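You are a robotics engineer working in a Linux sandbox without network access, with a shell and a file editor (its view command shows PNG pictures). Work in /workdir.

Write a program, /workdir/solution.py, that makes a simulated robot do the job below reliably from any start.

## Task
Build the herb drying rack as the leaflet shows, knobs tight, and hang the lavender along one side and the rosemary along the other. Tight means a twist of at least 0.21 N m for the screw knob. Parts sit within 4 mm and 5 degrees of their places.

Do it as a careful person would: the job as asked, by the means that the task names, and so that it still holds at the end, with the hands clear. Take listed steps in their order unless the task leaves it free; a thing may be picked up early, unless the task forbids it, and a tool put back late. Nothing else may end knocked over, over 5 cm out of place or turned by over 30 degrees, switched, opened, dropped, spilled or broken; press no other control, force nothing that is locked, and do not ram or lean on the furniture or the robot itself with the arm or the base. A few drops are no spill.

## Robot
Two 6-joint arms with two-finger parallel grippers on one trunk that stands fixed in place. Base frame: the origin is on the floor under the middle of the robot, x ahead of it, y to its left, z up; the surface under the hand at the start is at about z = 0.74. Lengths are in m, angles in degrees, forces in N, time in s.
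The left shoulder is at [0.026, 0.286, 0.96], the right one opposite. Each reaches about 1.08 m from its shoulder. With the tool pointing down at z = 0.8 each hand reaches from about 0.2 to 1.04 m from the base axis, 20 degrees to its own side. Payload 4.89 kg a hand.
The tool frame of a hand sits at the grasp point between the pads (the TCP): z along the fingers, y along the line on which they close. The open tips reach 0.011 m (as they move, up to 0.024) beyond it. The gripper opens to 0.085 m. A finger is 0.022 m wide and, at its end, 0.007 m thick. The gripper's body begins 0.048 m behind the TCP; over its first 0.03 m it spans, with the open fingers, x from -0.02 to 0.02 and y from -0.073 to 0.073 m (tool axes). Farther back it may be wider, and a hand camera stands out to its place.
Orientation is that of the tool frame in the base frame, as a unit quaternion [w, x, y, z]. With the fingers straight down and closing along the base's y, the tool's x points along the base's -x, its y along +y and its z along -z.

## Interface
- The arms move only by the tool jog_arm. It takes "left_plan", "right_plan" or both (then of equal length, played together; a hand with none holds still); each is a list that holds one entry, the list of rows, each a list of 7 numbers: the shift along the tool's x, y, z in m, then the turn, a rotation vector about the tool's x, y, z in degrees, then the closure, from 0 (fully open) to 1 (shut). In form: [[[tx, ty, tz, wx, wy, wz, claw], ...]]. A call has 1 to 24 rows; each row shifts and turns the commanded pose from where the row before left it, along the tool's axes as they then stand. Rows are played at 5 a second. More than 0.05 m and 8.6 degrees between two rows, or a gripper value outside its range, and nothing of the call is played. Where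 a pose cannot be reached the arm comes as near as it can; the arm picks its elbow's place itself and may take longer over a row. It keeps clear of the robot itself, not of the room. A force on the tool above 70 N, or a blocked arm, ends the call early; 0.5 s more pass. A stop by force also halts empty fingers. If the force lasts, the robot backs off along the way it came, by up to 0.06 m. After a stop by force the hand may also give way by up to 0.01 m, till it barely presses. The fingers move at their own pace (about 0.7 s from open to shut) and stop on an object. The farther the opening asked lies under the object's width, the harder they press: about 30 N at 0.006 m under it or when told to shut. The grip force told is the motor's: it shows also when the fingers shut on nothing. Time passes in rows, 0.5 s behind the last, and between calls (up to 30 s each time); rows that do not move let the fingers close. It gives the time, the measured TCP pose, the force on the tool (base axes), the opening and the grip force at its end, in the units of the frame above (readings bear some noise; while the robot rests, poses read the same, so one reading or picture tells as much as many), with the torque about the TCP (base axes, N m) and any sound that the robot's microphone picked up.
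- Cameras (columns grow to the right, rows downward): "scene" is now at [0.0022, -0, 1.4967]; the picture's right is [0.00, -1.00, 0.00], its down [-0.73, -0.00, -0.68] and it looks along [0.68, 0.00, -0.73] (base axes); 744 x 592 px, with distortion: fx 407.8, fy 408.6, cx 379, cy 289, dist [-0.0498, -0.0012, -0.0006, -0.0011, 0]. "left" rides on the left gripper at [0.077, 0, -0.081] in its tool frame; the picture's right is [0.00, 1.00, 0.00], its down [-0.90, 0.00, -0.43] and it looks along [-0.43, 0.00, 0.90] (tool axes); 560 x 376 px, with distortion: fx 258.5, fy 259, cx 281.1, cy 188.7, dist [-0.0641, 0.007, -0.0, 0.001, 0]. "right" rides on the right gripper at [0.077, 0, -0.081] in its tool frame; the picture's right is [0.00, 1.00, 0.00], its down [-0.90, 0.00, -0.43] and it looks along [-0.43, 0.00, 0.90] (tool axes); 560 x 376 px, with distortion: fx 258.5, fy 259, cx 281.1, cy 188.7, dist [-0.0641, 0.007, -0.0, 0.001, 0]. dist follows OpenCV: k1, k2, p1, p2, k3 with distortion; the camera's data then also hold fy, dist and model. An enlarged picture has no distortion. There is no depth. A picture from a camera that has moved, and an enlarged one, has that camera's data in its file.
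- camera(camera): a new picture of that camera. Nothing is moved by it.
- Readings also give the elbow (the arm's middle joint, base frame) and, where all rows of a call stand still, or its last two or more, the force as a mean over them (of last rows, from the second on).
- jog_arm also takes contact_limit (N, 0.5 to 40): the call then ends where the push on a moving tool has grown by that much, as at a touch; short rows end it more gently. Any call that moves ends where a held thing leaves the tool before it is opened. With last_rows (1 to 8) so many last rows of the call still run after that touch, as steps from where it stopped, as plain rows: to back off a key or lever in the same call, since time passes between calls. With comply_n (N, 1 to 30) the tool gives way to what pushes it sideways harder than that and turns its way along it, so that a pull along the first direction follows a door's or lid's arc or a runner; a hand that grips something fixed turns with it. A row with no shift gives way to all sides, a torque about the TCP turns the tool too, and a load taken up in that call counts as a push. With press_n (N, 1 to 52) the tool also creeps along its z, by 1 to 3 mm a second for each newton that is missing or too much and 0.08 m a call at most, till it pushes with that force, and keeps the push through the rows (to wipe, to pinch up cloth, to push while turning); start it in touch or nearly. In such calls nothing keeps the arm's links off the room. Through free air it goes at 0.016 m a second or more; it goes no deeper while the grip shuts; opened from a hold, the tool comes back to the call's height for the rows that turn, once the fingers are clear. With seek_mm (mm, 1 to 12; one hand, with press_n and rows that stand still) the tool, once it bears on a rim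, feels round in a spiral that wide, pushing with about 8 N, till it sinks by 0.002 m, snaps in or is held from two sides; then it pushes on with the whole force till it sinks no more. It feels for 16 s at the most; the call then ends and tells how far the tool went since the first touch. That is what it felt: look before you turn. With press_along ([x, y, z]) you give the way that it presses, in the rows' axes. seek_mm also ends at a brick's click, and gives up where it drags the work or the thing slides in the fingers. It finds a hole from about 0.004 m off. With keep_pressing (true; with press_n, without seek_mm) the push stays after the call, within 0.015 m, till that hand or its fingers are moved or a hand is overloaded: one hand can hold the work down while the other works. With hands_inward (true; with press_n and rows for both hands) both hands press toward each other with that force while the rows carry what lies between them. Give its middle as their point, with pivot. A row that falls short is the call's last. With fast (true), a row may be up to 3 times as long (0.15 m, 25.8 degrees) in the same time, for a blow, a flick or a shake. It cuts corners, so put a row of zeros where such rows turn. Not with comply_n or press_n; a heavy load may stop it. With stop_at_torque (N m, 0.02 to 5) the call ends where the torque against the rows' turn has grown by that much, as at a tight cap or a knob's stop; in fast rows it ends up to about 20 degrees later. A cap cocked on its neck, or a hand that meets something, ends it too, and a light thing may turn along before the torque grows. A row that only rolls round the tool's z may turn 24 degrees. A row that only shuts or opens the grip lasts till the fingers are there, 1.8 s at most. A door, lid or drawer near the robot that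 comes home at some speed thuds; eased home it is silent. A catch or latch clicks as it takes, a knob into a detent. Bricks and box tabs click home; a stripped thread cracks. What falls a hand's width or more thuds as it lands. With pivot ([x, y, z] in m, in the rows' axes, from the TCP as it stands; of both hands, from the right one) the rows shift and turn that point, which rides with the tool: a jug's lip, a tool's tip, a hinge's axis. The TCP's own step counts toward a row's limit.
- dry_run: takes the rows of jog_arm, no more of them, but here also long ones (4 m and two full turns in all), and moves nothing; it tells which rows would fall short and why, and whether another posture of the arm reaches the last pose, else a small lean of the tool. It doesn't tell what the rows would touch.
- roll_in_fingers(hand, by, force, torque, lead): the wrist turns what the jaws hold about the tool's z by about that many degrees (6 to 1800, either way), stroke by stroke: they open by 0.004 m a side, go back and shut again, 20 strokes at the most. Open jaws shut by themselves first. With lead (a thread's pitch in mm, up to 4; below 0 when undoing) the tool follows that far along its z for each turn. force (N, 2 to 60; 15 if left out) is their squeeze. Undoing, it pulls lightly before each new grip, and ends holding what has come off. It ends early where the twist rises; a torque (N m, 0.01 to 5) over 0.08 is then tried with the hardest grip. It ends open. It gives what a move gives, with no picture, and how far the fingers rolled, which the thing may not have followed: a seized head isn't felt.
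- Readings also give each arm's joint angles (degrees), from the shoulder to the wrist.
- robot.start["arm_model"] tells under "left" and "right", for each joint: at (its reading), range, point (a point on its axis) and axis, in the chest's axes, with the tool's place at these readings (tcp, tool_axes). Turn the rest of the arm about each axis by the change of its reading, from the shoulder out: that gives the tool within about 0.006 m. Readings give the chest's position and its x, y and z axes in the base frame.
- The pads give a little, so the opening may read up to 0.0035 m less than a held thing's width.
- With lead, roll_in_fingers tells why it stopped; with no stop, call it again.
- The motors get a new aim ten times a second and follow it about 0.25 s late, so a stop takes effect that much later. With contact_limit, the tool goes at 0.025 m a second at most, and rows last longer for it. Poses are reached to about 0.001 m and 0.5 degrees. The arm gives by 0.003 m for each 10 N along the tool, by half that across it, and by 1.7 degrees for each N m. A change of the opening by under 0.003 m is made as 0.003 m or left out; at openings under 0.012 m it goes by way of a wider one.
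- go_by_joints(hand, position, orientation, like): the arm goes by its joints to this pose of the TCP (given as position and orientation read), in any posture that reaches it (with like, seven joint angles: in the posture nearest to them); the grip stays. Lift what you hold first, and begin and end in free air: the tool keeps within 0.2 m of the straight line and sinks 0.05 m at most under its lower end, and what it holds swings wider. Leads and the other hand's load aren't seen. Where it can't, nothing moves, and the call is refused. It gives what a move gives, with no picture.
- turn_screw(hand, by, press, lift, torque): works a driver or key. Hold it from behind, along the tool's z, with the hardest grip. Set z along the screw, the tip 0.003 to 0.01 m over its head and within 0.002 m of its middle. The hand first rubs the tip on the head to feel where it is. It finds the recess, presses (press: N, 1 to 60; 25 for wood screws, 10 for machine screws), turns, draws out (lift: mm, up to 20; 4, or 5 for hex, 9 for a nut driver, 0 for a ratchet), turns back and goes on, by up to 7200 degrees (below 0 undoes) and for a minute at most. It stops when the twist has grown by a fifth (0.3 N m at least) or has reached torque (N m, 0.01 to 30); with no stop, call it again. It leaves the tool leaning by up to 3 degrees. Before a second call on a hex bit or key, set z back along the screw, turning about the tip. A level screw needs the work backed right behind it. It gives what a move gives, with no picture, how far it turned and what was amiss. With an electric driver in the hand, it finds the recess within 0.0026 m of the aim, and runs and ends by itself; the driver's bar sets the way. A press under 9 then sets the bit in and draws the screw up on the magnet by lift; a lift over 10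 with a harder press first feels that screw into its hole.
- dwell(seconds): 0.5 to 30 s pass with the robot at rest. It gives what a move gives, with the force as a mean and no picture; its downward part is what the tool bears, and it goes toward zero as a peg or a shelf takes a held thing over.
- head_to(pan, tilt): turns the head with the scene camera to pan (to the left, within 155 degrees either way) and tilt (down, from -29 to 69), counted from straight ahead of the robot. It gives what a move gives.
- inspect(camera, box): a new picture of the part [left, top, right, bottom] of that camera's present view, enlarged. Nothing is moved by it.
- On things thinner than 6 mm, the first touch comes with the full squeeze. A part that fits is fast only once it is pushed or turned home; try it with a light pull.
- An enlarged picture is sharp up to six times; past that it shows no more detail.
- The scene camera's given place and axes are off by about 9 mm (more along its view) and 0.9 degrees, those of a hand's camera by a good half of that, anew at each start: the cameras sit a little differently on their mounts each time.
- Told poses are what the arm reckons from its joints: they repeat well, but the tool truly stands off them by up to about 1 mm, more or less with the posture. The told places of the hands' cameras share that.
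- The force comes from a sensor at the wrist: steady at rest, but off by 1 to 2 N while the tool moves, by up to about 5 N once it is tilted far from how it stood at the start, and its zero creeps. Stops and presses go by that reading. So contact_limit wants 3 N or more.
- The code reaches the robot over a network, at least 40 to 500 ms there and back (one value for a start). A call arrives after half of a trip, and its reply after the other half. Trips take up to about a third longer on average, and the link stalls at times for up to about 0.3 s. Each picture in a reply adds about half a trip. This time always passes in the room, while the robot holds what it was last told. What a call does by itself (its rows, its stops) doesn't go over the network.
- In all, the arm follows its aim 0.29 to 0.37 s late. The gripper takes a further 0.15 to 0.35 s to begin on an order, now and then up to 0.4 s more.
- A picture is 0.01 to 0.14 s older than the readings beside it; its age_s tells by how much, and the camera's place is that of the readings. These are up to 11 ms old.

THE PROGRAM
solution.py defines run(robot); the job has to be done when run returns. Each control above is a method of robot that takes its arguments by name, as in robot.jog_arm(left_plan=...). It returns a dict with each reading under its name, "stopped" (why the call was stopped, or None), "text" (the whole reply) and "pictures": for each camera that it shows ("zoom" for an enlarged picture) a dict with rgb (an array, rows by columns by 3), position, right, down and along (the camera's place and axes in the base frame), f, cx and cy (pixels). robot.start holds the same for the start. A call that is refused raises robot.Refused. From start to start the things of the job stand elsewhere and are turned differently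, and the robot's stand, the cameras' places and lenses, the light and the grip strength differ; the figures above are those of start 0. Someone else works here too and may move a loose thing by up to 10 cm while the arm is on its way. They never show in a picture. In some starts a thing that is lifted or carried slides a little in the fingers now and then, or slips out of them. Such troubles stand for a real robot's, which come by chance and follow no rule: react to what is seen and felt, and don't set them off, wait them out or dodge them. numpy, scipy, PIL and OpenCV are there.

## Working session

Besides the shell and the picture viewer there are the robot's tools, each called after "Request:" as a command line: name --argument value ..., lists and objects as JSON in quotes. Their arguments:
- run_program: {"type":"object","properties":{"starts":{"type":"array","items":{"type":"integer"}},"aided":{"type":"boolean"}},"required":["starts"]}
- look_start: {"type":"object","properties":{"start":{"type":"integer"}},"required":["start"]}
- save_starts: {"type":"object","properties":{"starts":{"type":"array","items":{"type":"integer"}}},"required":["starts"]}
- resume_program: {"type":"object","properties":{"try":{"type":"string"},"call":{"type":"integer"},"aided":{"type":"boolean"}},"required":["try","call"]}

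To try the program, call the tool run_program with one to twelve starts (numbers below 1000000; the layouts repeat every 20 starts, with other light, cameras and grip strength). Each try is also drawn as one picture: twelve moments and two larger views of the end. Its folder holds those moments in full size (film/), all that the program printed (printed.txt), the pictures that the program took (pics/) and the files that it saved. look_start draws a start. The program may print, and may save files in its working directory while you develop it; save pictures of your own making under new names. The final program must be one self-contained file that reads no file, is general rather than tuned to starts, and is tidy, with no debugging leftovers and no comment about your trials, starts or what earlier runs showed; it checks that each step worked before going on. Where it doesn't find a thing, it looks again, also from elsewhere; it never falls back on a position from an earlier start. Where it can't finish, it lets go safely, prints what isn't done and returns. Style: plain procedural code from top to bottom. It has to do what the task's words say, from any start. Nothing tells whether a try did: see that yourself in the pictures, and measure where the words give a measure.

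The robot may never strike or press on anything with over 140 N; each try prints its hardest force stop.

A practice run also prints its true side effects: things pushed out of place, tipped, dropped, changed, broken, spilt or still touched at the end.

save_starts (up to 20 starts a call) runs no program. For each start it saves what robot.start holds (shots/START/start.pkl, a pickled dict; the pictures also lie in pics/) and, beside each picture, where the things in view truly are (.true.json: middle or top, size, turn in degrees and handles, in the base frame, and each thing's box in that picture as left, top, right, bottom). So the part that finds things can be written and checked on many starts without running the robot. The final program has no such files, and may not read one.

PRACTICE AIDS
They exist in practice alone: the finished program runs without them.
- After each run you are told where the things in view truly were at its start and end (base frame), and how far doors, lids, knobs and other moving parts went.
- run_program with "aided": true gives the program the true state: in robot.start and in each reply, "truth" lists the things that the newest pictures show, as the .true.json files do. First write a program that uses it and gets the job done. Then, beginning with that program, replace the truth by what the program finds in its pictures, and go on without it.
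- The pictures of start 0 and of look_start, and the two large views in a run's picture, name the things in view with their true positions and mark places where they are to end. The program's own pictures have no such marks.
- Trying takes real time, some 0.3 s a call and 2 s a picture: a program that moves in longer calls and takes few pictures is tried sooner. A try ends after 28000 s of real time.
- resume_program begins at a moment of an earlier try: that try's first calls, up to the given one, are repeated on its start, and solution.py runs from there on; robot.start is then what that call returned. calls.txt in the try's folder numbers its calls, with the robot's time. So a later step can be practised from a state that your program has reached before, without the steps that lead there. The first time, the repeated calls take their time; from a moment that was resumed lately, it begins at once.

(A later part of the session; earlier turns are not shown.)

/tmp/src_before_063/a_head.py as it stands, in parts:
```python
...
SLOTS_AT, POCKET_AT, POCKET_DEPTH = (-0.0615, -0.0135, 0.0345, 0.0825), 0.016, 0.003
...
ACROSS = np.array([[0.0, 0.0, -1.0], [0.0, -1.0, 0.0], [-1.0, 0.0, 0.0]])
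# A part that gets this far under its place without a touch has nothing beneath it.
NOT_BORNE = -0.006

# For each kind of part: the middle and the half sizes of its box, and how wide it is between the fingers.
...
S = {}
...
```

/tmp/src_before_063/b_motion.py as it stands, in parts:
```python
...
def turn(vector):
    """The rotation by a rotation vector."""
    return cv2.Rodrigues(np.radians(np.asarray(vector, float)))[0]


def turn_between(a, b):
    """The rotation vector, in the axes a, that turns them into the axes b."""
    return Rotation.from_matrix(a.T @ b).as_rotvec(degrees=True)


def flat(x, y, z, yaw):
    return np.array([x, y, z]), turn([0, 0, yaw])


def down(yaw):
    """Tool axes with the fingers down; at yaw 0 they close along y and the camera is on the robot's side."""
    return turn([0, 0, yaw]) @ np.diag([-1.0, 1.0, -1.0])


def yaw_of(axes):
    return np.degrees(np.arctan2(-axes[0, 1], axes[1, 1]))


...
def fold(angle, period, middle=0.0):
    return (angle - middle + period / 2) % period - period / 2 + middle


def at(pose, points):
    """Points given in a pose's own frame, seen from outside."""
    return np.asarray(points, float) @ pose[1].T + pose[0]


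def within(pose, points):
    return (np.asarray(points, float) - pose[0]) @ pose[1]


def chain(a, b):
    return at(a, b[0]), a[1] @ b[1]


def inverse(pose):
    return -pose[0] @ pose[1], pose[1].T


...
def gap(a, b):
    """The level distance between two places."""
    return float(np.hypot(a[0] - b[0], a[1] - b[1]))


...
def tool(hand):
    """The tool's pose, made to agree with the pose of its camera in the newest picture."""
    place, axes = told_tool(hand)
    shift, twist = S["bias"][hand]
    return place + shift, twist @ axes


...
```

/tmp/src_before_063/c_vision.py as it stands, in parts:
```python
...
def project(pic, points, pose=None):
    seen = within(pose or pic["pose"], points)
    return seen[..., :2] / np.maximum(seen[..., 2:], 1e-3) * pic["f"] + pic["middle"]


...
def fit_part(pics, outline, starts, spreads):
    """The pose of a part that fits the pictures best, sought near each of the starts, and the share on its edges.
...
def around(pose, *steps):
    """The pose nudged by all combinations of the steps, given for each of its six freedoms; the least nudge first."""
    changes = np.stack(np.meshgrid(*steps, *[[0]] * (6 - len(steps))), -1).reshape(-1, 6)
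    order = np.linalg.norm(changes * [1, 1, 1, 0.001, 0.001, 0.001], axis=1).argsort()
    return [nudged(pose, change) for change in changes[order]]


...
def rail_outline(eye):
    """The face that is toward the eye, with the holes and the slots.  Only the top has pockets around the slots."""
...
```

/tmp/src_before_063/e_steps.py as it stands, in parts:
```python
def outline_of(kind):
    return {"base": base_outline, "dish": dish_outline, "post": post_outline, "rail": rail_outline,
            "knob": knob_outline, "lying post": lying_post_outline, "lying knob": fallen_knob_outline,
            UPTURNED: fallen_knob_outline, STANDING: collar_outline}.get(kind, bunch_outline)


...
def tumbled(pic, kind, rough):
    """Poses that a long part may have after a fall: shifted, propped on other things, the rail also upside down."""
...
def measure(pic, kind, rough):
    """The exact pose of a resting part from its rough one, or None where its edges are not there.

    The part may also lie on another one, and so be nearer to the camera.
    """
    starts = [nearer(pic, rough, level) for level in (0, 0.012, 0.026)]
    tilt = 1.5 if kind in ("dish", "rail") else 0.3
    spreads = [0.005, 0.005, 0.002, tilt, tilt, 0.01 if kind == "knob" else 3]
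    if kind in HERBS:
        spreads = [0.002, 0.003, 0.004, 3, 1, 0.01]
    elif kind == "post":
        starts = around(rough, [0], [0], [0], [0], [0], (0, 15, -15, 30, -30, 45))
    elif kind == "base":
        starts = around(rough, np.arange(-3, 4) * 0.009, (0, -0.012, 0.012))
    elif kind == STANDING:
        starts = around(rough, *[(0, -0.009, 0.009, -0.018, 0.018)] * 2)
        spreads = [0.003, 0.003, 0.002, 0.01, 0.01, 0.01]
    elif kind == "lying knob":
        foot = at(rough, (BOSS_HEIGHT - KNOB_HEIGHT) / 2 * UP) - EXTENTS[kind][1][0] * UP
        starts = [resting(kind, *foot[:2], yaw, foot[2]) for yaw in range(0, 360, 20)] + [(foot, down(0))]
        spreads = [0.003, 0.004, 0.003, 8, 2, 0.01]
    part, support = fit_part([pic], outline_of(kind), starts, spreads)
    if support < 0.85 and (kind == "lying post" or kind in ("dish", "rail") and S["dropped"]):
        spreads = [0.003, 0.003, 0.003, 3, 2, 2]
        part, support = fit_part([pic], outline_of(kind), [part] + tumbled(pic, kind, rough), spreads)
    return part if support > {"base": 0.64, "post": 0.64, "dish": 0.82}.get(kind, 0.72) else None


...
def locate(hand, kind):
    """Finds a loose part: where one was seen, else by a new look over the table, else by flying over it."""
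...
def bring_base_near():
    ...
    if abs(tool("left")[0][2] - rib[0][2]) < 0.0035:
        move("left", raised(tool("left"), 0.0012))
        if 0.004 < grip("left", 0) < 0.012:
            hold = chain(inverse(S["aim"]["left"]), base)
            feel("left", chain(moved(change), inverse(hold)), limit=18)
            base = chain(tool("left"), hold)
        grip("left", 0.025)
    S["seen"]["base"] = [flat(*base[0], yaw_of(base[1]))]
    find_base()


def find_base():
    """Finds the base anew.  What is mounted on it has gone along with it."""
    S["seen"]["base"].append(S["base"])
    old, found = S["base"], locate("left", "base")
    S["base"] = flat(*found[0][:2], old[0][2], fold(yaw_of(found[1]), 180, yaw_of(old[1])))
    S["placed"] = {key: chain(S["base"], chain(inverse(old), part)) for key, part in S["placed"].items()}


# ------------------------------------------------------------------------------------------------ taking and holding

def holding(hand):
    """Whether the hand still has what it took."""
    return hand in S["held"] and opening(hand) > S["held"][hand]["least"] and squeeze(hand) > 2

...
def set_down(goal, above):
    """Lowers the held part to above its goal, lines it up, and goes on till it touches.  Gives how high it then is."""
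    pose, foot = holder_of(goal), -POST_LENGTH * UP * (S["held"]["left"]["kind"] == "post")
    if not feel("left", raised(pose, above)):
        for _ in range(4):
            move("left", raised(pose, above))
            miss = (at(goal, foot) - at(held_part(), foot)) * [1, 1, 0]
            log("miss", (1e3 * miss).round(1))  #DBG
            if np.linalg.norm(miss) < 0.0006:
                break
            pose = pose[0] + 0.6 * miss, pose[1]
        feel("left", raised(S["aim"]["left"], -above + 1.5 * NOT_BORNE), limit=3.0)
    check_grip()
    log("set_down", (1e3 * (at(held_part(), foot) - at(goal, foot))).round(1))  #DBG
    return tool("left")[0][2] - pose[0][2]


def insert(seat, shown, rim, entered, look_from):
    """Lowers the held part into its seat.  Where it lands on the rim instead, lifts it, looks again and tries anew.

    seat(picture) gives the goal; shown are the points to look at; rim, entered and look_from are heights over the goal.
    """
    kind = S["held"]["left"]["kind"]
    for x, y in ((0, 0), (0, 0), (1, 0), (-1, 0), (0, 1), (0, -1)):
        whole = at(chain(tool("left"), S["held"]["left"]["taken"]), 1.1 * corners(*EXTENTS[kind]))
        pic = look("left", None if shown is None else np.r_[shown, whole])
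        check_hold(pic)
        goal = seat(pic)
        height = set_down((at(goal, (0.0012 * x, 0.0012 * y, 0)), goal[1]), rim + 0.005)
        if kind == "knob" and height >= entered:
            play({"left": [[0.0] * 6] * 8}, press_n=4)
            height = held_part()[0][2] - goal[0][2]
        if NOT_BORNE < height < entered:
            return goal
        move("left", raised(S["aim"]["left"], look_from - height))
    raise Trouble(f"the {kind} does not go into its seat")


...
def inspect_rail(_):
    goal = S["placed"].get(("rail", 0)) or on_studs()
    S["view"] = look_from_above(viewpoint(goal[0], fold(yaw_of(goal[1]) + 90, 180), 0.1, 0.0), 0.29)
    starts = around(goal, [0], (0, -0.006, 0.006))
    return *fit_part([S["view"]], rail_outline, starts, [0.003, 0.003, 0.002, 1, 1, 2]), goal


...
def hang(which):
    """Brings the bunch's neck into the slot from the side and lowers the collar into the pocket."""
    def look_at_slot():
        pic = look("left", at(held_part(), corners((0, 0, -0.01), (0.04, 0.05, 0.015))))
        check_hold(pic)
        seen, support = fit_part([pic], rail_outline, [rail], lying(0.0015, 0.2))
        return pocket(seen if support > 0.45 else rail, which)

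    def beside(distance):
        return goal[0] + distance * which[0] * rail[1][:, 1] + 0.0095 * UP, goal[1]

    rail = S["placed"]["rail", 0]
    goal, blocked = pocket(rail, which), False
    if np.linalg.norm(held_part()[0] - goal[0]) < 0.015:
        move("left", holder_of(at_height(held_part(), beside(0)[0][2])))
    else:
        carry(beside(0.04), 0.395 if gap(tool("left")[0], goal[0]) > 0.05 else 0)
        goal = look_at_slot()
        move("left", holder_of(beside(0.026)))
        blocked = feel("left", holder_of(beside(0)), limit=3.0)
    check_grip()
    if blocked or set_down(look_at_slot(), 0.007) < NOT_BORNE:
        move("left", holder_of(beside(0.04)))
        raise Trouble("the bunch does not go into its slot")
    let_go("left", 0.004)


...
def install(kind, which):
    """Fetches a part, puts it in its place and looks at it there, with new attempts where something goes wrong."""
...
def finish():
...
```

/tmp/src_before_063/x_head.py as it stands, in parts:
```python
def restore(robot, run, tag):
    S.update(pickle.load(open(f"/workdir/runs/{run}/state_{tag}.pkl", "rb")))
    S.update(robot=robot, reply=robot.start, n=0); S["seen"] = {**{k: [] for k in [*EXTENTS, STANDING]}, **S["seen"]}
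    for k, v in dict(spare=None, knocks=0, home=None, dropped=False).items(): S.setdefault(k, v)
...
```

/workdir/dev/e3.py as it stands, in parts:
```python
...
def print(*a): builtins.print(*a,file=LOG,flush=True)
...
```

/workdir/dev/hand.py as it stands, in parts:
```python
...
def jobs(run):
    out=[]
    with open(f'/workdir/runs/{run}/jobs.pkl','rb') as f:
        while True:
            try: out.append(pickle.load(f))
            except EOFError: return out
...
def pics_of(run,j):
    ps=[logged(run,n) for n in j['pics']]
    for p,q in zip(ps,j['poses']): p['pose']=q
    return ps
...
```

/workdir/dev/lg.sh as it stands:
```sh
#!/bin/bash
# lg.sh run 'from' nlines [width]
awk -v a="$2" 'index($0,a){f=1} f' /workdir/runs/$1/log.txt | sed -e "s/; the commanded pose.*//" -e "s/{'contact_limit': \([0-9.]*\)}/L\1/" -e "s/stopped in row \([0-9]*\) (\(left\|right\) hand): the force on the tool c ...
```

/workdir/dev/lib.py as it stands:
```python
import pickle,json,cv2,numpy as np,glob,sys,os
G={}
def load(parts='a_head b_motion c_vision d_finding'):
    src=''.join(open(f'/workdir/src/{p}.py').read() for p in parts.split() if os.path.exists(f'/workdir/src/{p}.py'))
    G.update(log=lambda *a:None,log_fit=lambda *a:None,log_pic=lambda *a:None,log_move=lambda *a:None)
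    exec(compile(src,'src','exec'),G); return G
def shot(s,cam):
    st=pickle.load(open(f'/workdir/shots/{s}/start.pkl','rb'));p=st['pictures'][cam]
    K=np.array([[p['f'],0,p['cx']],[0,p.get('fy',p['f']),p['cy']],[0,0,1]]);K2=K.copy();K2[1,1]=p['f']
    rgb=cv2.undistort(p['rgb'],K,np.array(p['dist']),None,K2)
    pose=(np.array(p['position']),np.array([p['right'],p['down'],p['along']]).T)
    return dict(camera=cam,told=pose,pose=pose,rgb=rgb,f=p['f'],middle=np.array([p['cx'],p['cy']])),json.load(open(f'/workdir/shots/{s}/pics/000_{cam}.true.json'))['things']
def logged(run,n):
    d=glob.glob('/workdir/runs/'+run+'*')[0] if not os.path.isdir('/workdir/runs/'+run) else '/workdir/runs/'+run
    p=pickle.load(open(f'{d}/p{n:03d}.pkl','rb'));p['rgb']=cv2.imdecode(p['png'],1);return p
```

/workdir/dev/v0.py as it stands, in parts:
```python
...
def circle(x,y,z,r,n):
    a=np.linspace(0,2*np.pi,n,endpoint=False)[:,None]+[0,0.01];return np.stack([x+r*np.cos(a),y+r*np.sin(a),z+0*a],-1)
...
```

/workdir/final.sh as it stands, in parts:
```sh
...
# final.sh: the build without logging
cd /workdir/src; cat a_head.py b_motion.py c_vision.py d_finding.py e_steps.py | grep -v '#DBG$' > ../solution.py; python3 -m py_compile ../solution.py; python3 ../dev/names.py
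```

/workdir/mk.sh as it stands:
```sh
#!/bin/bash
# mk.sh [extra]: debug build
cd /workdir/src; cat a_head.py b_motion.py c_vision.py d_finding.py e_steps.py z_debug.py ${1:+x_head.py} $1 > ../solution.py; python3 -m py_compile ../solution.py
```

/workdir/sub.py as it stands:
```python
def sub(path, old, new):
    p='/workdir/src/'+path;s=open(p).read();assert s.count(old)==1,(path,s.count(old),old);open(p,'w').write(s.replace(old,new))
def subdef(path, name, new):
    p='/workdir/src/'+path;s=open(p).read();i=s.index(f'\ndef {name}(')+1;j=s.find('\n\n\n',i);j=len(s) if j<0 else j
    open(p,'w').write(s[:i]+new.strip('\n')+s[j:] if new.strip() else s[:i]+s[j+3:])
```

```bash
cd /workdir && dev/lg.sh 063_start222 '== rail' 100 190 | sed -e 's/T=\[[^]]*\]//' | grep -v "^ t=.* r p"| cut -c1-190
```

```text
== rail 0 0 167.0
 t=170 l p=[582.7 429.7 884.8] z=[ 0.2 -0.1] yaw=-0.4 F=[-0.3, -0.4, 0.4]  w=40.0 g=0 
pic 28 left f=231
spot rail [[0.39, 0.575, 0.432, 0.0], [0.116, 0.69, 0.46, 76.0], [0.114, 0.475, 0.435, 176.0], [0.102, 0.69, 0.36, 100.0]]
FIT [28] rail sup=0.94 m=17 at=[569. 432.2 756.3] yaw=-1.3 d=[-6. -0.3 0.9] [ 0.2 -0.1 -1.3] 
 t=173 l p=[568.9 432. 793.9] z=[ 0.1 -0.1] yaw=-1.3 F=[0.3, -0.2, 0.4]  w=67.2 g=0 
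pic 29 left f=231
FIT [28, 29] rail sup=0.96 m=18 at=[568.9 432.3 756.1] yaw=-1.3 d=[-0. 0.1 -0.1] [ 0. -0.2 -0. ] 
 t=176 l p=[569.4 432.3 765.6] z=[ 0. -0.1] yaw=-1.3 F=[0.3, -0.3, 0.2]  w=67.2 g=0 L4.0 
 t=177 l p=[569.3 432.4 764.9] z=[ 0. -0.] yaw=-1.3 F=[0.1, -0.5, 0.2]  w=57.9 g=29 
 t=182 l p=[ 588.2 75.4 1029.6] z=[-0.2 -0.1] yaw=-98.4 F=[-0.3, -0.6, 0.5]  w=7.7 g=2 ['heard: thud', 'stopped in row 21 (left hand): the held thing left the tool
TROUBLE the left hand was stopped: stopped in row 21 (left hand): the held thing left the tool
== rail 0 1 182.4
 t=184 l p=[ 587.7 75.9 1029.5] z=[-0.1 -0.3] yaw=-98.2 F=[-0.1, -0.2, 0.3]  w=68.0 g=0 
 t=187 l p=[ 588.3 47.1 1044.2] z=[ 0.2 -0.1] yaw=-16.2 F=[0.1, 0.0, 0.2]  w=68.0 g=0 
pic 30 left f=231
FIT [30] rail sup=0.26 m=-11 at=[586.9 46.9 944.8] yaw=-106.8 d=[ 0.1 -1.9 0.3] [ 0.1 -0.6 -0.5] 
 t=191 l p=[585.2 55.7 904.4] z=[-0.1 0.1] yaw=-98.1 F=[-0.1, -0.4, 0.4]  w=68.0 g=0 
pic 31 left f=231
spot rail [[0.307, 0.538, 0.131, 88.0], [0.132, 0.536, 0.028, 88.0], [0.103, 0.458, -0.042, 36.0]]
FIT [31] rail sup=0.28 m=-11 at=[542.6 39.3 781.1] yaw=-93.0 d=[-11.2 6.5 25.7] [-0. -1. -1.] 
FIT [31] rail sup=0.40 m=-7 at=[543.4 61.1 780.2] yaw=-92.7 d=[-21.9 -0.4 -0.5] [ 1.2 -0.4 0.3] 
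FIT [31] rail sup=0.29 m=-7 at=[541. 134.6 754.8] yaw=-92.0 d=[-3.9 2.6 -0.6] [0.1 0.5 0. ] 
FIT [31] rail sup=0.57 m=-1 at=[542.5 129.8 755.7] yaw=89.1 d=[4.7 1.7 0.9] [179.2 1.7 10.6] 
FIT [31] rail sup=0.32 m=-4 at=[456.8 -39.9 755.7] yaw=36.0 d=[-0.1 2.3 0.3] [-0.4 -0.3 0. ] 
FIT [31] rail sup=0.35 m=-3 at=[432. -59.3 744.2] yaw=-142.4 d=[-31.6 -1. -11.4] [179.4 2.5 1.9] 
FIT [31] rail sup=0.27 m=-10 at=[584.6 81.2 780.5] yaw=-100.2 d=[-4.8 -4.4 25.1] [ 0.3 0.1 -1.8] 
FIT [31] rail sup=0.31 m=-8 at=[595.4 109.1 770.3] yaw=80.0 d=[-29.4 5.7 -10.3] [-178.7 -0.2 -10.5] 
 t=226 l p=[681.1 417. 884.7] z=[0.2 0.2] yaw=-16.1 F=[0.2, -0.3, 0.2]  w=68.0 g=0 
pic 32 left f=231
spot rail []
FIT [32] rail sup=0.06 m=-14 at=[663.3 422. 755.5] yaw=-18.3 d=[ 0.9 -0.2 0.1] [ 0. 0. -2.3] 
FIT [32] rail sup=0.14 m=-11 at=[622.6 433.7 769.5] yaw=161.9 d=[-42.3 -1.7 14. ] [177.5 0.2 -23.9] 
 t=238 l p=[467.3 430.9 885.2] z=[ 0. -0.2] yaw=4.0 F=[-0.2, -0.4, 0.3]  w=68.0 g=0 
pic 33 left f=231
spot rail []
FIT [33] rail sup=0.06 m=-14 at=[447.7 429.7 755.5] yaw=3.5 d=[ 0.2 -0.3 0.1] [ 0. 0. -0.5] 
FIT [33] rail sup=0.08 m=-11 at=[412.1 426.9 769.8] yaw=-175.7 d=[-35.7 -0.7 14.3] [-179.7 -1.1 -10.9] 
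 t=250 l p=[ 399.3 499.2 1148.8] z=[0. 0.1] yaw=0.2 F=[-0.1, -0.5, 0.2]  w=68.0 g=0 
pic 34 scene f=509
spot rail [[0.483, 0.56, 0.16, 92.0], [0.135, 0.663, 0.182, 12.0], [0.119, 0.728, -0.09, 0.0], [0.116, 0.76, 0.207, 12.0], [0.112, 0.565, 0.045, 100.0]]
 t=257 l p=[561.2 140. 965.1] z=[0.1 0. ] yaw=-88.1 F=[-0.3, -0.5, 0.4]  w=68.0 g=0 
pic 35 left f=231
spot rail [[0.34, 0.543, 0.13, 88.0], [0.147, 0.54, 0.03, 88.0], [0.145, 0.548, 0.232, 84.0], [0.106, 0.643, 0.14, 160.0]]
FIT [35] rail sup=0.39 m=-6 at=[541.7 135.8 755.4] yaw=-91.6 d=[-5.8 -1. 0.1] [ 0.2 -1.3 0.4] 
FIT [35] rail sup=0.51 m=-2 at=[545. 158.1 779.9] yaw=-90.8 d=[-21.8 2.7 24.9] [ 2.9 -6.1 0.6] 
FIT [35] rail sup=0.28 m=-7 at=[546.1 233.6 755.2] yaw=-92.7 d=[-0.9 -1.5 -0.2] [0. 0.7 3.3] 
FIT [35] rail sup=0.55 m=-2 at=[549.2 225.9 767.7] yaw=84.7 d=[ 7.4 3.5 12.6] [-175.2 3.3 22.2] 
FIT [35] rail sup=0.29 m=-12 at=[638. 140.7 754.8] yaw=-18.3 d=[-4.5 -0.9 -0.6] [-0.1 1.6 1.7] 
FIT [35] rail sup=0.31 m=-10 at=[638.1 140.3 755. ] yaw=-18.4 d=[ 0.2 -0.3 0.2] [ 0.1 0.3 -0.1] 
FIT [35] rail sup=0.36 m=-8 at=[538.6 31.2 756.3] yaw=-91.8 d=[-1.1 -1.5 0.9] [ 0.1 -0.8 0.2] 
FIT [35] rail sup=0.42 m=-4 at=[544.2 75.1 768.8] yaw=89.2 d=[-43.9 4.2 13.1] [-178.6 -1.4 -10.1] 
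FIT [35] rail sup=0.29 m=-10 at=[560.1 158. 755.4] yaw=-86.5 d=[ 2. -0. 0.] [-0. 0.4 1.5] 
FIT [35] rail sup=0.35 m=-8 at=[560.9 194.3 769.4] yaw=90.6 d=[-36.2 3. 13.8] [-179.1 4.6 -13.1] 
 t=292 l p=[682.7 187.2 905. ] z=[-0. 0.] yaw=12.1 F=[-0.2, -0.5, 0.5]  w=68.0 g=0 
pic 36 left f=231
spot rail [[0.144, 0.54, 0.172, 88.0], [0.103, 0.69, 0.067, 124.0]]
FIT [36] rail sup=0.12 m=-14 at=[689.4 67.3 755.4] yaw=-55.7 d=[-0.1 -0.7 -0. ] [-0. 0.1 0.3] 
FIT [36] rail sup=0.28 m=-12 at=[663.6 103.6 771.2] yaw=125.0 d=[-44.6 -0.8 15.8] [-178. -1. -22.6] 
FIT [36] rail sup=0.47 m=-1 at=[541.5 163.5 755.4] yaw=-92.0 d=[ 8.9 1.9 -0. ] [ 0.4 0.3 -0. ] 
FIT [36] rail sup=0.55 m=0 at=[542.7 140.5 754.1] yaw=88.3 d=[23. 2. -1.2] [-180. -0.5 -2.6] 
FIT [36] rail sup=0.26 m=-11 at=[655.8 177.8 781.5] yaw=11.4 d=[-7.5 -3.2 26.1] [ 0. -0.1 -0.6] 
FIT [36] rail sup=0.33 m=-9 at=[647.7 177.2 768.3] yaw=-169.0 d=[ -8. 1. -13.2] [-179.3 0.7 -11. ] 
 t=319 l p=[748.6 -89.2 886. ] z=[-0.1 -0.3] yaw=-0.1 F=[-0.2, -0.1, 0.2]  w=68.0 g=0 
pic 37 left f=231
spot rail []
FIT [37] rail sup=0.14 m=-11 at=[728. -91.8 755.6] yaw=1.8 d=[ 0.5 -1.8 0.2] [-0.1 -0.5 1.8] 
FIT [37] rail sup=0.19 m=-8 at=[690.5 -88.4 768.7] yaw=-179.7 d=[-37.2 4.6 13.5] [178.4 -2.1 11.3] 
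 t=332 l p=[ 609.3 299.4 1069.8] z=[ 0.2 -0. ] yaw=-89.9 F=[-0.3, -0.5, 0.3]  w=68.0 g=0 
pic 38 left f=231
spot rail [[0.349, 0.54, 0.112, 88.0], [0.215, 0.545, 0.212, 92.0], [0.17, 0.63, 0.047, 92.0], [0.148, 0.538, 0.007, 88.0], [0.133, 0.35, 0.002, 108.0], [0.107, 0.535, -0.193, 84.0]]
 t=337 l p=[538.7 92. 886. ] z=[-0.2 0.2] yaw=-91.8 F=[-0.4, 0.2, 0.4]  w=68.0 g=0 
pic 39 left f=231
spot rail [[0.357, 0.545, 0.115, 88.0], [0.129, 0.545, -0.005, 100.0], [0.11, 0.58, 0.227, 60.0]]
FIT [39] rail sup=0.39 m=-6 at=[540.7 111.2 754.4] yaw=-92.0 d=[ 3.9 -4.2 -1. ] [ 0.3 0.7 -0. ] 
FIT [39] rail sup=0.58 m=1 at=[543.7 128.3 757.3] yaw=89.2 d=[-17.2 2.4 2.7] [-179. -1.8 -11.6] 
FIT [39] rail sup=0.24 m=-11 at=[545.6 -4.5 755.5] yaw=-80.0 d=[-0.4 0.7 0.1] [ 0. -0.1 -0. ] 
FIT [39] rail sup=0.33 m=-11 at=[549.7 -3.2 755.4] yaw=99.6 d=[-0.6 4.3 -0.1] [-179.2 0.6 8.6] 
FIT [39] rail sup=0.22 m=-5 at=[580.4 224.2 755.9] yaw=-120.8 d=[2.7 2. 0.5] [ 0. -0.2 -0.8] 
FIT [39] rail sup=0.32 m=-3 at=[593.4 250.4 755.9] yaw=59.9 d=[-29.2 -2.3 0.1] [179.6 1.1 1.1] 
FIT [39] rail sup=0.41 m=-5 at=[540.6 111.1 754.2] yaw=-92.0 d=[ 1.3 0.7 -1.2] [ 0.3 0.8 -0. ] 
FIT [39] rail sup=0.56 m=0 at=[543.6 133.3 756.6] yaw=89.0 d=[-22.3 2.2 2.1] [-179.6 -1.6 -9.5] 
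 t=369 l p=[545.2 192.2 925.7] z=[ 0.2 -0.2] yaw=-88.0 F=[-0.3, -0.5, 0.1]  w=68.0 g=0 
pic 40 left f=231
spot rail [[0.322, 0.543, 0.087, 88.0], [0.107, 0.543, 0.307, 96.0], [0.203, 0.548, 0.19, 92.0], [0.102, 0.633, 0.132, 148.0]]
FIT [40] rail sup=0.45 m=-6 at=[545.3 199.7 766.1] yaw=-91.5 d=[-9.8 -1.9 10.7] [ 0.6 -0.2 -3.5] 
FIT [40] rail sup=0.53 m=-3 at=[545.1 176.2 754. ] yaw=89.5 d=[ 23.4 0.3 -12.2] [-177.7 -1.3 -9.2] 
FIT [40] rail sup=0.28 m=-5 at=[540.5 305.2 781.5] yaw=-84.9 d=[ 2.1 -2.2 26.1] [ 0. 0. -0.9] 
FIT [40] rail sup=0.31 m=-4 at=[540.4 305.2 781.7] yaw=-84.9 d=[-0. -0.1 0.2] [0.3 0. 0. ] 
FIT [40] rail sup=0.26 m=-10 at=[631.2 131. 755.1] yaw=-31.4 d=[-0.3 -2. -0.3] [-0.1 0.8 0.6] 
FIT [40] rail sup=0.32 m=-7 at=[616.8 149.6 770.9] yaw=147.2 d=[-22.2 8.4 15.6] [178.4 -2.2 23.1] 
FIT [40] rail sup=0.34 m=-7 at=[541.1 90.8 755.4] yaw=-91.8 d=[-3.3 -1.5 -0. ] [0.4 0.4 0.2] 
FIT [40] rail sup=0.53 m=-1 at=[544. 126.2 756.5] yaw=89.5 d=[-35.5 1.8 0.9] [-178. -1.8 -11.8] 
FIT [40] rail sup=0.47 m=-7 at=[545.5 204.7 767. ] yaw=-91.5 d=[ 7.8 0.3 11.6] [-0.1 -0.1 -3.5] 
FIT [40] rail sup=0.47 m=-2 at=[545.5 204.4 766.5] yaw=-91.6 d=[ 0.3 -0.1 -0.5] [-0.1 0. -0.1] 
 t=402 l p=[631.2 27.7 885.5] z=[0.2 0.1] yaw=-88.1 F=[-0.3, -0.3, 0.3]  w=68.0 g=0 
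pic 41 left f=231
spot rail [[0.228, 0.53, 0.132, 88.0], [0.147, 0.53, 0.032, 92.0]]
```

```bash
cd /workdir && python3 dev/ov.py /workdir/runs/063_start222 3 31r 35r 39r 34r 36r 38r; cp /tmp/a.png /tmp/b.png; python3 dev/ov.py /workdir/runs/063_start216 2 15 16; grep -B4 "no longer" runs/063_start215/log.txt | cut -c1-200;  grep -A12 "^== dish -1 1" runs/063_start216/log.txt | cut -c1-160
```

```text
FIT [7] dish_outline sup=1.00 m=35 at=[510.5 344.9 761.4] yaw=-88.1 d=[ 0.1  0.5 -0.4] [-0.1 -0.2  1.9] 
  t=50 l p=[511.2 345.3 796.2] z=[0.1 0.2] yaw=-88.2 F=[0.4, -0.4, -0.1] T=[0.07 0.05 0.01] w=67.2 g=0  
pic 8 left f=428
FIT [7, 8] dish_outline sup=0.05 m=10 at=[510.5 344.8 761.5] yaw=-88.1 d=[ 0.  -0.   0.1] [-0. -0.  0.] 
TROUBLE the dish is no longer where it was seen
== dish -1 1 87.3
  t=89 l p=[651.8 367.3 840.9] z=[-0.1  0.1] yaw=-89.7 F=[-0.3, 0.9, -1.0] T=[-0.12 -0.04  0.01] w=68.0 g=0  
pic 17 left f=231
spot dish [[0.843, 0.552, 0.388, 84.0], [0.424, 0.652, 0.308, 174.0], [0.116, 0.574, 0.433, 6.0], [0.108, 0.522, 0.428, 6.0], [0.167, 0.702, 0.313, 6.0], [0.122
FIT [17] dish_outline sup=0.55 m=5 at=[650.6 303.9 763.5] yaw=-0.5 d=[-0.9 -3.8  3. ] [-2.4  1.1  5.4] 
FIT [17] dish_outline sup=1.00 m=33 at=[553.9 389.  761.2] yaw=-95.5 d=[-1.6  1.8  0.7] [ 0.4 -0.4  0.4] 
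  t=92 l p=[549.6 349.7 841.9] z=[-0.3 -0.3] yaw=-95.4 F=[-0.3, 0.6, -1.1] T=[-0.09 -0.04  0.01] w=68.0 g=0  
pic 18 left f=231
spot dish [[0.812, 0.554, 0.389, 84.0], [0.287, 0.651, 0.307, 0.0], [0.276, 0.479, 0.377, 78.0], [0.217, 0.481, 0.427, 72.0], [0.105, 0.551, 0.439, 90.0], [0.14
FIT [18] dish_outline sup=1.00 m=35 at=[554.2 389.  761. ] yaw=-95.6 d=[-0.   0.2  0.5] [ 0.1 -0.2  0.4] 
  t=95 l p=[552.  371.2 795.8] z=[0.2 0.1] yaw=-95.6 F=[-0.2, 0.9, -0.6] T=[-0.14 -0.02  0.01] w=68.0 g=0  
pic 19 left f=395
FIT [18, 19] dish_outline sup=1.00 m=32 at=[554.2 388.9 761.2] yaw=-95.6 d=[0.2 0.1 0.2] [-0.  0.  0.] 
```

View /tmp/b.png

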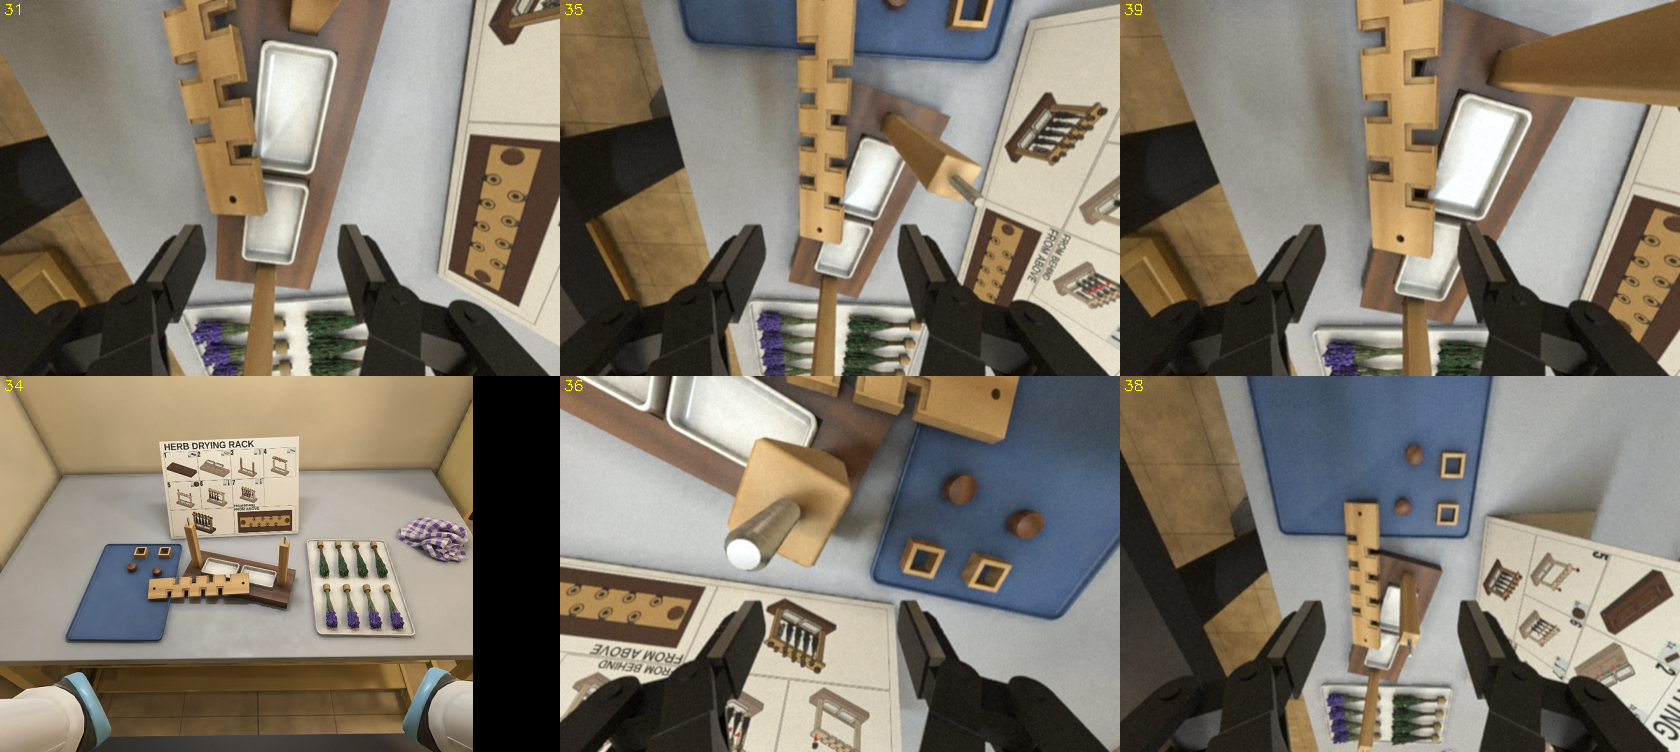

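View /tmp/a.png

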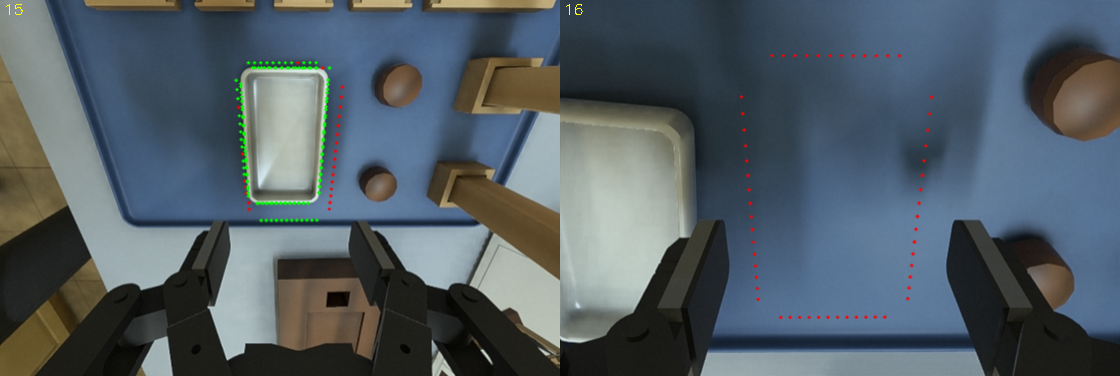

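```bash
cd /workdir/dev && cat > t43.py <<'E'
from hand import *
np.set_printoptions(suppress=True,precision=1,linewidth=200)
run='063_start222'; J=jobs(run)
j=[j for j in J if j['pics']==[35]][1]
ps=pics_of(run,j); part=j['part']
import time
for k in range(3):
    t=time.time()
    part,sup=fit_part(ps,rail_outline,around(part,[0],[0],[0],(0,6,-6,12,-12),(0,3,-3)),[0.003,0.003,0.003,3,2,2])
    print(part[0]*1e3,turn_between(turn([0,0,yaw_of(part[1])]),part[1]),sup,time.time()-t)
ims=[]
for q in (j['part'],part):
    p=ps[0]; o=at(q,rail_outline(within(q,p['pose'][0]))); uv=project(p,o[:,0])
    im=cv2.resize(p['rgb'][:,:,::-1],None,fx=3,fy=3,interpolation=cv2.INTER_CUBIC)
    for u in uv: cv2.circle(im,tuple((u*3+1).astype(int)),2,(0,255,0),-1)
    ims.append(im[:800,600:1000])
cv2.imwrite('/tmp/a.png',np.hstack(ims))
E
python3 t43.py
```

```text
[543.1 158.  779.1] [19.  -5.7 -1. ] 0.8863636363636364 1.2704670429229736
[543.1 158.1 779.1] [19.5 -5.8 -1. ] 0.8863636363636364 1.2404184341430664
[543.1 158.1 779.1] [19.6 -5.8 -1. ] 0.8772727272727273 1.2010083198547363
```

View /tmp/a.png

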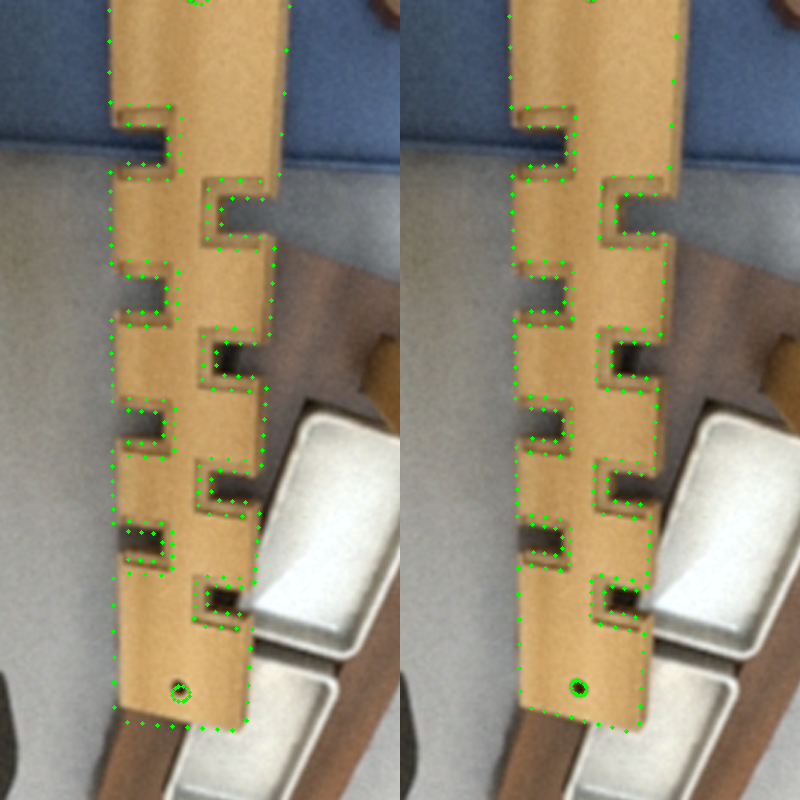

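```bash
cd /workdir/dev && cat > t44.py <<'E'
from hand import *
import time
np.set_printoptions(suppress=True,precision=1,linewidth=200)
run='063_start222'; J=jobs(run)
S['table']=0.74
true=np.array([.5431,.158,.7791])
todo=[j for j in J if j['name']=='rail_outline' and len(j['starts'])>50 and gap(j['starts'][1][0],true)<0.085]
def f(j):
    ps=pics_of(run,j); out=[]
    for roll in (3,8):
        t=time.time()
        part,sup=fit_part(ps,rail_outline,j['starts'],[0.003,0.003,0.003,roll,2,2]); s1=sup
        for _ in range(2):
            if sup<0.85: part,sup=fit_part(ps,rail_outline,around(part,[0],[0],[0],(0,10,-10,20,-20),(0,4,-4)),[0.003,0.003,0.003,3,2,2])
        out.append(f'{s1:.2f}->{sup:.2f} err={1e3*(part[0]-true)} up={part[1][2,2]:.1f} {time.time()-t:.0f}s')
    return j['pics'],(1e3*(j['starts'][1][0]-true)).round(),out
with Pool(2) as P:
    for r in P.imap(f,todo): print(*r)
E
OMP_NUM_THREADS=1 python3 t44.py
```

```text
[31] [ -5. -27. -24.] ['0.57->0.57 err=[ -0.7 -28.2 -23.6] up=-1.0 10s', '0.54->0.55 err=[ -0.7 -28.2 -23.5] up=-1.0 10s']
[35] [ -1. -28. -24.] ['0.51->0.87 err=[0.  0.1 0.1] up=0.9 10s', '0.88->0.88 err=[0.1 0.1 0.1] up=0.9 9s']
[35] [  4.  74. -24.] ['0.55->0.56 err=[  6.2  68.  -11.7] up=-1.0 10s', '0.56->0.57 err=[  6.4  68.2 -10.9] up=-1.0 11s']
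[35] [ 17.   2. -24.] ['0.35->0.33 err=[ 17.7  36.6 -11.1] up=-1.0 10s', '0.26->0.29 err=[15.9 36.5 -9. ] up=-1.0 10s']
[36] [ -3.  14. -24.] ['0.55->0.55 err=[  0.  -17.6 -25.2] up=-1.0 10s', '0.53->0.51 err=[ -0.2   5.6 -23.4] up=1.0 11s']
[39] [  2. -43. -24.] ['0.58->0.58 err=[  0.7 -29.6 -21.5] up=-1.0 10s', '0.93->0.93 err=[-0.3  0.  -0.2] up=0.9 9s']
[39] [ 37.  69. -24.] ['0.32->0.32 err=[ 52.   91.4 -22. ] up=-1.0 10s', '0.32->0.30 err=[ 51.5  91.2 -12.1] up=1.0 12s']
[39] [ -3. -46. -24.] ['0.56->0.57 err=[  0.7 -24.7 -22.3] up=-1.0 10s', '0.72->0.73 err=[ -1.1 -47.7   4.5] up=0.9 11s']
[40] [  4.  32. -24.] ['0.53->0.54 err=[  2.2  18.3 -24.6] up=-1.0 11s', '0.55->0.55 err=[  4.   66.5 -26.2] up=-1.0 11s']
[40] [ -1. -71. -24.] ['0.53->0.61 err=[  1.3 -30.8 -21.3] up=-1.0 10s', '0.56->0.59 err=[  1.7 -30.8 -20.9] up=-1.0 10s']
[40] [  2.  54. -24.] ['0.47->0.65 err=[ 0.7 48.3 -4.1] up=0.9 11s', '0.54->0.55 err=[  3.9  66.9 -25.3] up=-1.0 10s']
[41] [-13. -26. -24.] ['0.52->0.98 err=[-0.1  0.3 -0.3] up=0.9 10s', '0.50->0.99 err=[-0.1  0.3 -0.3] up=0.9 10s']
[43] [  2. -33. -24.] ['0.52->0.54 err=[  0.7 -29.5 -22.1] up=-1.0 10s', '0.87->0.87 err=[-0.1  0.4 -0.3] up=0.9 8s']
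[43] [  4.  74. -24.] ['0.56->0.57 err=[  3.5  73.9 -25.2] up=-1.0 10s', '0.58->0.58 err=[  3.7  73.8 -25.1] up=-1.0 10s']
[43] [  2.  -1. -24.] ['0.55->0.87 err=[-0.2  0.4  0. ] up=0.9 10s', '0.88->0.88 err=[-0.1  0.4 -0.3] up=0.9 9s']
[44] [  2. -28. -24.] ['0.61->0.60 err=[  0.3 -28.9 -22. ] up=-1.0 11s', '0.96->0.96 err=[-0.3  0.  -0.3] up=0.9 9s']
[47] [  2.  74. -24.] ['0.55->0.54 err=[  4.1  73.3 -21.3] up=-1.0 10s', '0.51->0.55 err=[  3.9  66.6 -23.8] up=-1.0 10s']
[47] [  2. -38. -24.] ['0.56->0.59 err=[  0.3 -29.3 -22.3] up=-1.0 10s', '0.82->0.83 err=[-0.3  0.5  0. ] up=0.9 11s']
[47] [  2.  24. -24.] ['0.58->0.59 err=[  0.8  18.4 -28.3] up=-1.0 11s', '0.82->0.83 err=[-0.2  0.5  0. ] up=0.9 11s']
[48] [ -3.   7. -24.] ['0.56->0.55 err=[  0.2  10.6 -24.6] up=-1.0 11s', '0.53->0.53 err=[  2.4  18.2 -21. ] up=-1.0 11s']
[51] [  2. -38. -24.] ['0.60->0.60 err=[  1.  -30.1 -21.6] up=-1.0 11s', '0.93->0.93 err=[-0.2  0.1 -0.1] up=0.9 10s']
[51] [ 44.  67. -24.] ['0.38->0.38 err=[ 61.3  91.9 -25.6] up=1.0 12s', '0.38->0.39 err=[ 61.4  91.9 -25.1] up=1.0 12s']
[51] [ -3. -58. -24.] ['0.59->0.58 err=[  0.6 -28.4 -21.7] up=-1.0 12s', '0.73->0.72 err=[ -1.1 -47.6   4.7] up=0.9 12s']
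```

```bash
cd /workdir && python3 - <<'E'
from sub import *
sub('e_steps.py','''        spreads = [0.003, 0.003, 0.003, 3, 2, 2]
        part, support = fit_part([pic], outline_of(kind), [part] + tumbled(pic, kind, rough), spreads)
''','''        spreads = [0.003, 0.003, 0.003, 8 if kind == "rail" else 3, 2, 2]
        part, support = fit_part([pic], outline_of(kind), [part] + tumbled(pic, kind, rough), spreads)
        if kind == "rail":
            by_slots = np.arange(-1, 2) * (SLOTS_AT[1] - SLOTS_AT[0])
            part, support = fit_part([pic], rail_outline, around(part, by_slots, [0], [0], (0, 12, -12)), spreads)
''')
sub('a_head.py','''# A part that gets this far under its place without a touch has nothing beneath it.
NOT_BORNE = -0.006
''','''# A part is lowered to this far under its place at the most.  One that gets under the second height has missed its seat.
LOWEST, MISSED = -0.009, -0.006
''')
sub('e_steps.py','-above + 1.5 * NOT_BORNE)','LOWEST - above)')
sub('e_steps.py','if NOT_BORNE < height < entered','if MISSED < height < entered')
sub('e_steps.py','set_down(look_at_slot(), 0.007) < NOT_BORNE','set_down(look_at_slot(), 0.007) < LOWEST + 0.001')
subdef('e_steps.py','find_base','''
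def find_base():
    """Finds the base anew, by the rail once that hides it.  What is mounted on it has gone along with it."""
    old = S["base"]
    rail, support, was = inspect_rail(0) if ("rail", 0) in S["placed"] else (None, 0, None)
    if support > 0.6:
        found = chain(rail, chain(inverse(was), old))
    else:
        S["seen"]["base"].append(old)
        found = locate("left", "base")
    S["base"] = flat(*found[0][:2], old[0][2], fold(yaw_of(found[1]), 180, yaw_of(old[1])))
    S["placed"] = {key: chain(S["base"], chain(inverse(old), part)) for key, part in S["placed"].items()}
''')
E
grep -n "thud" runs/063_start222/calls.txt | cut -c1-150; grep -n "STATE" runs/063_start222/log.txt; awk 'NR>=78 && NR<=100' runs/063_start222/calls.txt | cut -c1-110;  grep -n "STATE" runs/063_start215/log.txt; grep -nE " 6(0[0-9]|[1-6][0-9])\.[0-9]" runs/063_start215/calls.txt | cut -c1-90 | head -50
```

```text
32:STATE ready t=31.9
87:STATE dish t=90.9
166:STATE post t=167.0
78 151.2 s jog_arm
79 152.4 s jog_arm
80 155.1 s jog_arm
81 155.2 s inspect
82 157.6 s jog_arm
83 158.7 s jog_arm
84 159.8 s jog_arm
85 160.9 s jog_arm
86 162.0 s jog_arm
87 164.2 s jog_arm
88 165.5 s jog_arm
89 167.0 s jog_arm
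90 167.1 s inspect
91 170.3 s jog_arm
92 170.4 s inspect
93 173.1 s jog_arm
94 173.2 s inspect
95 175.5 s jog_arm
96 177.4 s jog_arm
97 182.4 s jog_arm
98 184.1 s jog_arm
99 187.4 s jog_arm
100 187.5 s inspect
27:STATE ready t=27.8
101:STATE dish t=109.3
158:STATE post t=167.4
182:STATE rail t=197.5
249:STATE knobs t=603.4
133:133 600.7 s jog_arm
134:134 601.0 s inspect
135:135 603.4 s jog_arm
136:136 603.7 s inspect
137:137 607.3 s jog_arm
138:138 607.7 s inspect
139:139 610.4 s jog_arm
140:140 610.7 s inspect
141:141 613.2 s jog_arm
142:142 614.8 s jog_arm
143:143 616.4 s jog_arm
144:144 621.2 s jog_arm
145:145 624.4 s jog_arm
146:146 624.7 s inspect
147:147 626.4 s jog_arm
148:148 626.8 s inspect
149:149 629.1 s jog_arm
150:150 630.7 s jog_arm
151:151 632.3 s jog_arm
152:152 634.0 s jog_arm
153:153 638.2 s jog_arm
154:154 638.6 s inspect
155:155 640.2 s jog_arm
156:156 642.4 s jog_arm
157:157 642.7 s inspect
158:158 644.2 s jog_arm
159:159 645.6 s jog_arm
160:160 647.5 s jog_arm
161:161 648.9 s jog_arm
162:162 650.2 s jog_arm
163:163 650.6 s inspect
164:164 652.3 s jog_arm
165:165 654.5 s jog_arm
166:166 654.8 s inspect
167:167 656.3 s jog_arm
168:168 657.6 s jog_arm
169:169 659.0 s jog_arm
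170:170 660.4 s jog_arm
171:171 662.4 s jog_arm
172:172 663.8 s jog_arm
173:173 667.6 s jog_arm
```

```bash
cd /workdir && cat > src/x_exp.py <<'E'

def run(robot):
    try:
        if robot.start["time"] < 300:
            restore(robot, "063_start222", "post")
            S["aim"]["left"] = tool("left"); S["claw"]["left"] = 1.0
            S["held"]["left"] = {"kind": "rail", "pose": (np.array([0, 0, 0.01]), down(0)), "least": 0.05}
            install("rail", 0); print("ok")
            install("knob", 1); print("ok")
        else:
            restore(robot, "063_start215", "knobs")
            install("lavender", (1, -0.0615)); print("ok")
            old = S["base"]; find_base(); print(within(old, S["base"][0]))
            install("lavender", (1, -0.0135)); print("ok")
    except (Trouble, Missing) as why:
        print("failed", why)
    finish()
E
./mk.sh x_exp.py
```

```text
(no output)
```

Request:
resume_program --try "063_start222" --call 97

```text
start 222: the program ran to its end; ended at 478 s after 45 calls; force stops 0; side effects: none; picture: runs/064_start222/film.png
truly, at the start (base frame, m): herb rack base middle [0.588, 0.047, 0.755], turned -106.0 degrees; rack post middle [0.691, 0.357, 0.848], turned -91.0 degrees; bud dish middle [0.454, 0.323, 0.753], turned -91.0 degrees; rack post middle [0.69, 0.282, 0.848], turned -91.0 degrees; bud dish middle [0.544, 0.321, 0.753], turned -91.0 degrees; slotted rail middle [0.568, 0.432, 0.75], turned -1.0 degrees; lavender bunch middle [0.487, -0.199, 0.756], turned -93.0 degrees; lavender bunch middle [0.485, -0.255, 0.756], turned -93.0 degrees; lavender bunch middle [0.484, -0.311, 0.756], turned -93.0 degrees; lavender bunch middle [0.482, -0.367, 0.756], turned -93.0 degrees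; rosemary bunch middle [0.657, -0.205, 0.756], turned -93.0 degrees; rosemary bunch middle [0.655, -0.261, 0.756], turned -93.0 degrees; rosemary bunch middle [0.654, -0.317, 0.756], turned -93.0 degrees; rosemary bunch middle [0.652, -0.373, 0.756], turned -93.0 degrees; screw knob middle [0.633, 0.371, 0.754], turned -87.0 degrees; screw knob middle [0.615, 0.292, 0.754], turned -144.0 degrees
truly, at the end (base frame, m): herb rack base middle [0.588, 0.047, 0.755], turned -106.0 degrees; rack post middle [0.624, 0.169, 0.851], turned -106.0 degrees; bud dish middle [0.572, -0.006, 0.774], turned -106.0 degrees; rack post middle [0.552, -0.073, 0.851], turned -107.0 degrees; bud dish middle [0.603, 0.1, 0.774], turned -106.0 degrees; slotted rail middle [0.588, 0.048, 0.938], turned -106.0 degrees; lavender bunch middle [0.487, -0.199, 0.756], turned -93.0 degrees; lavender bunch middle [0.485, -0.255, 0.756], turned -93.0 degrees; lavender bunch middle [0.484, -0.311, 0.756], turned -93.0 degrees; lavender bunch middle [0.482, -0.367, 0.756], turned -93.0 degrees; rosemary bunch middle [0.657, -0.205, 0.756], turned -93.0 degrees; rosemary bunch middle [0.655, -0.261, 0.756], turned -93.0 degrees; rosemary bunch middle [0.654, -0.317, 0.756], turned -93.0 degrees; rosemary bunch middle [0.652, -0.373, 0.756], turned -93.0 degrees; screw knob middle [0.633, 0.371, 0.754], turned -87.0 degrees; screw knob middle [0.552, -0.073, 0.954], turned -167.0 degrees
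ok
ok
```

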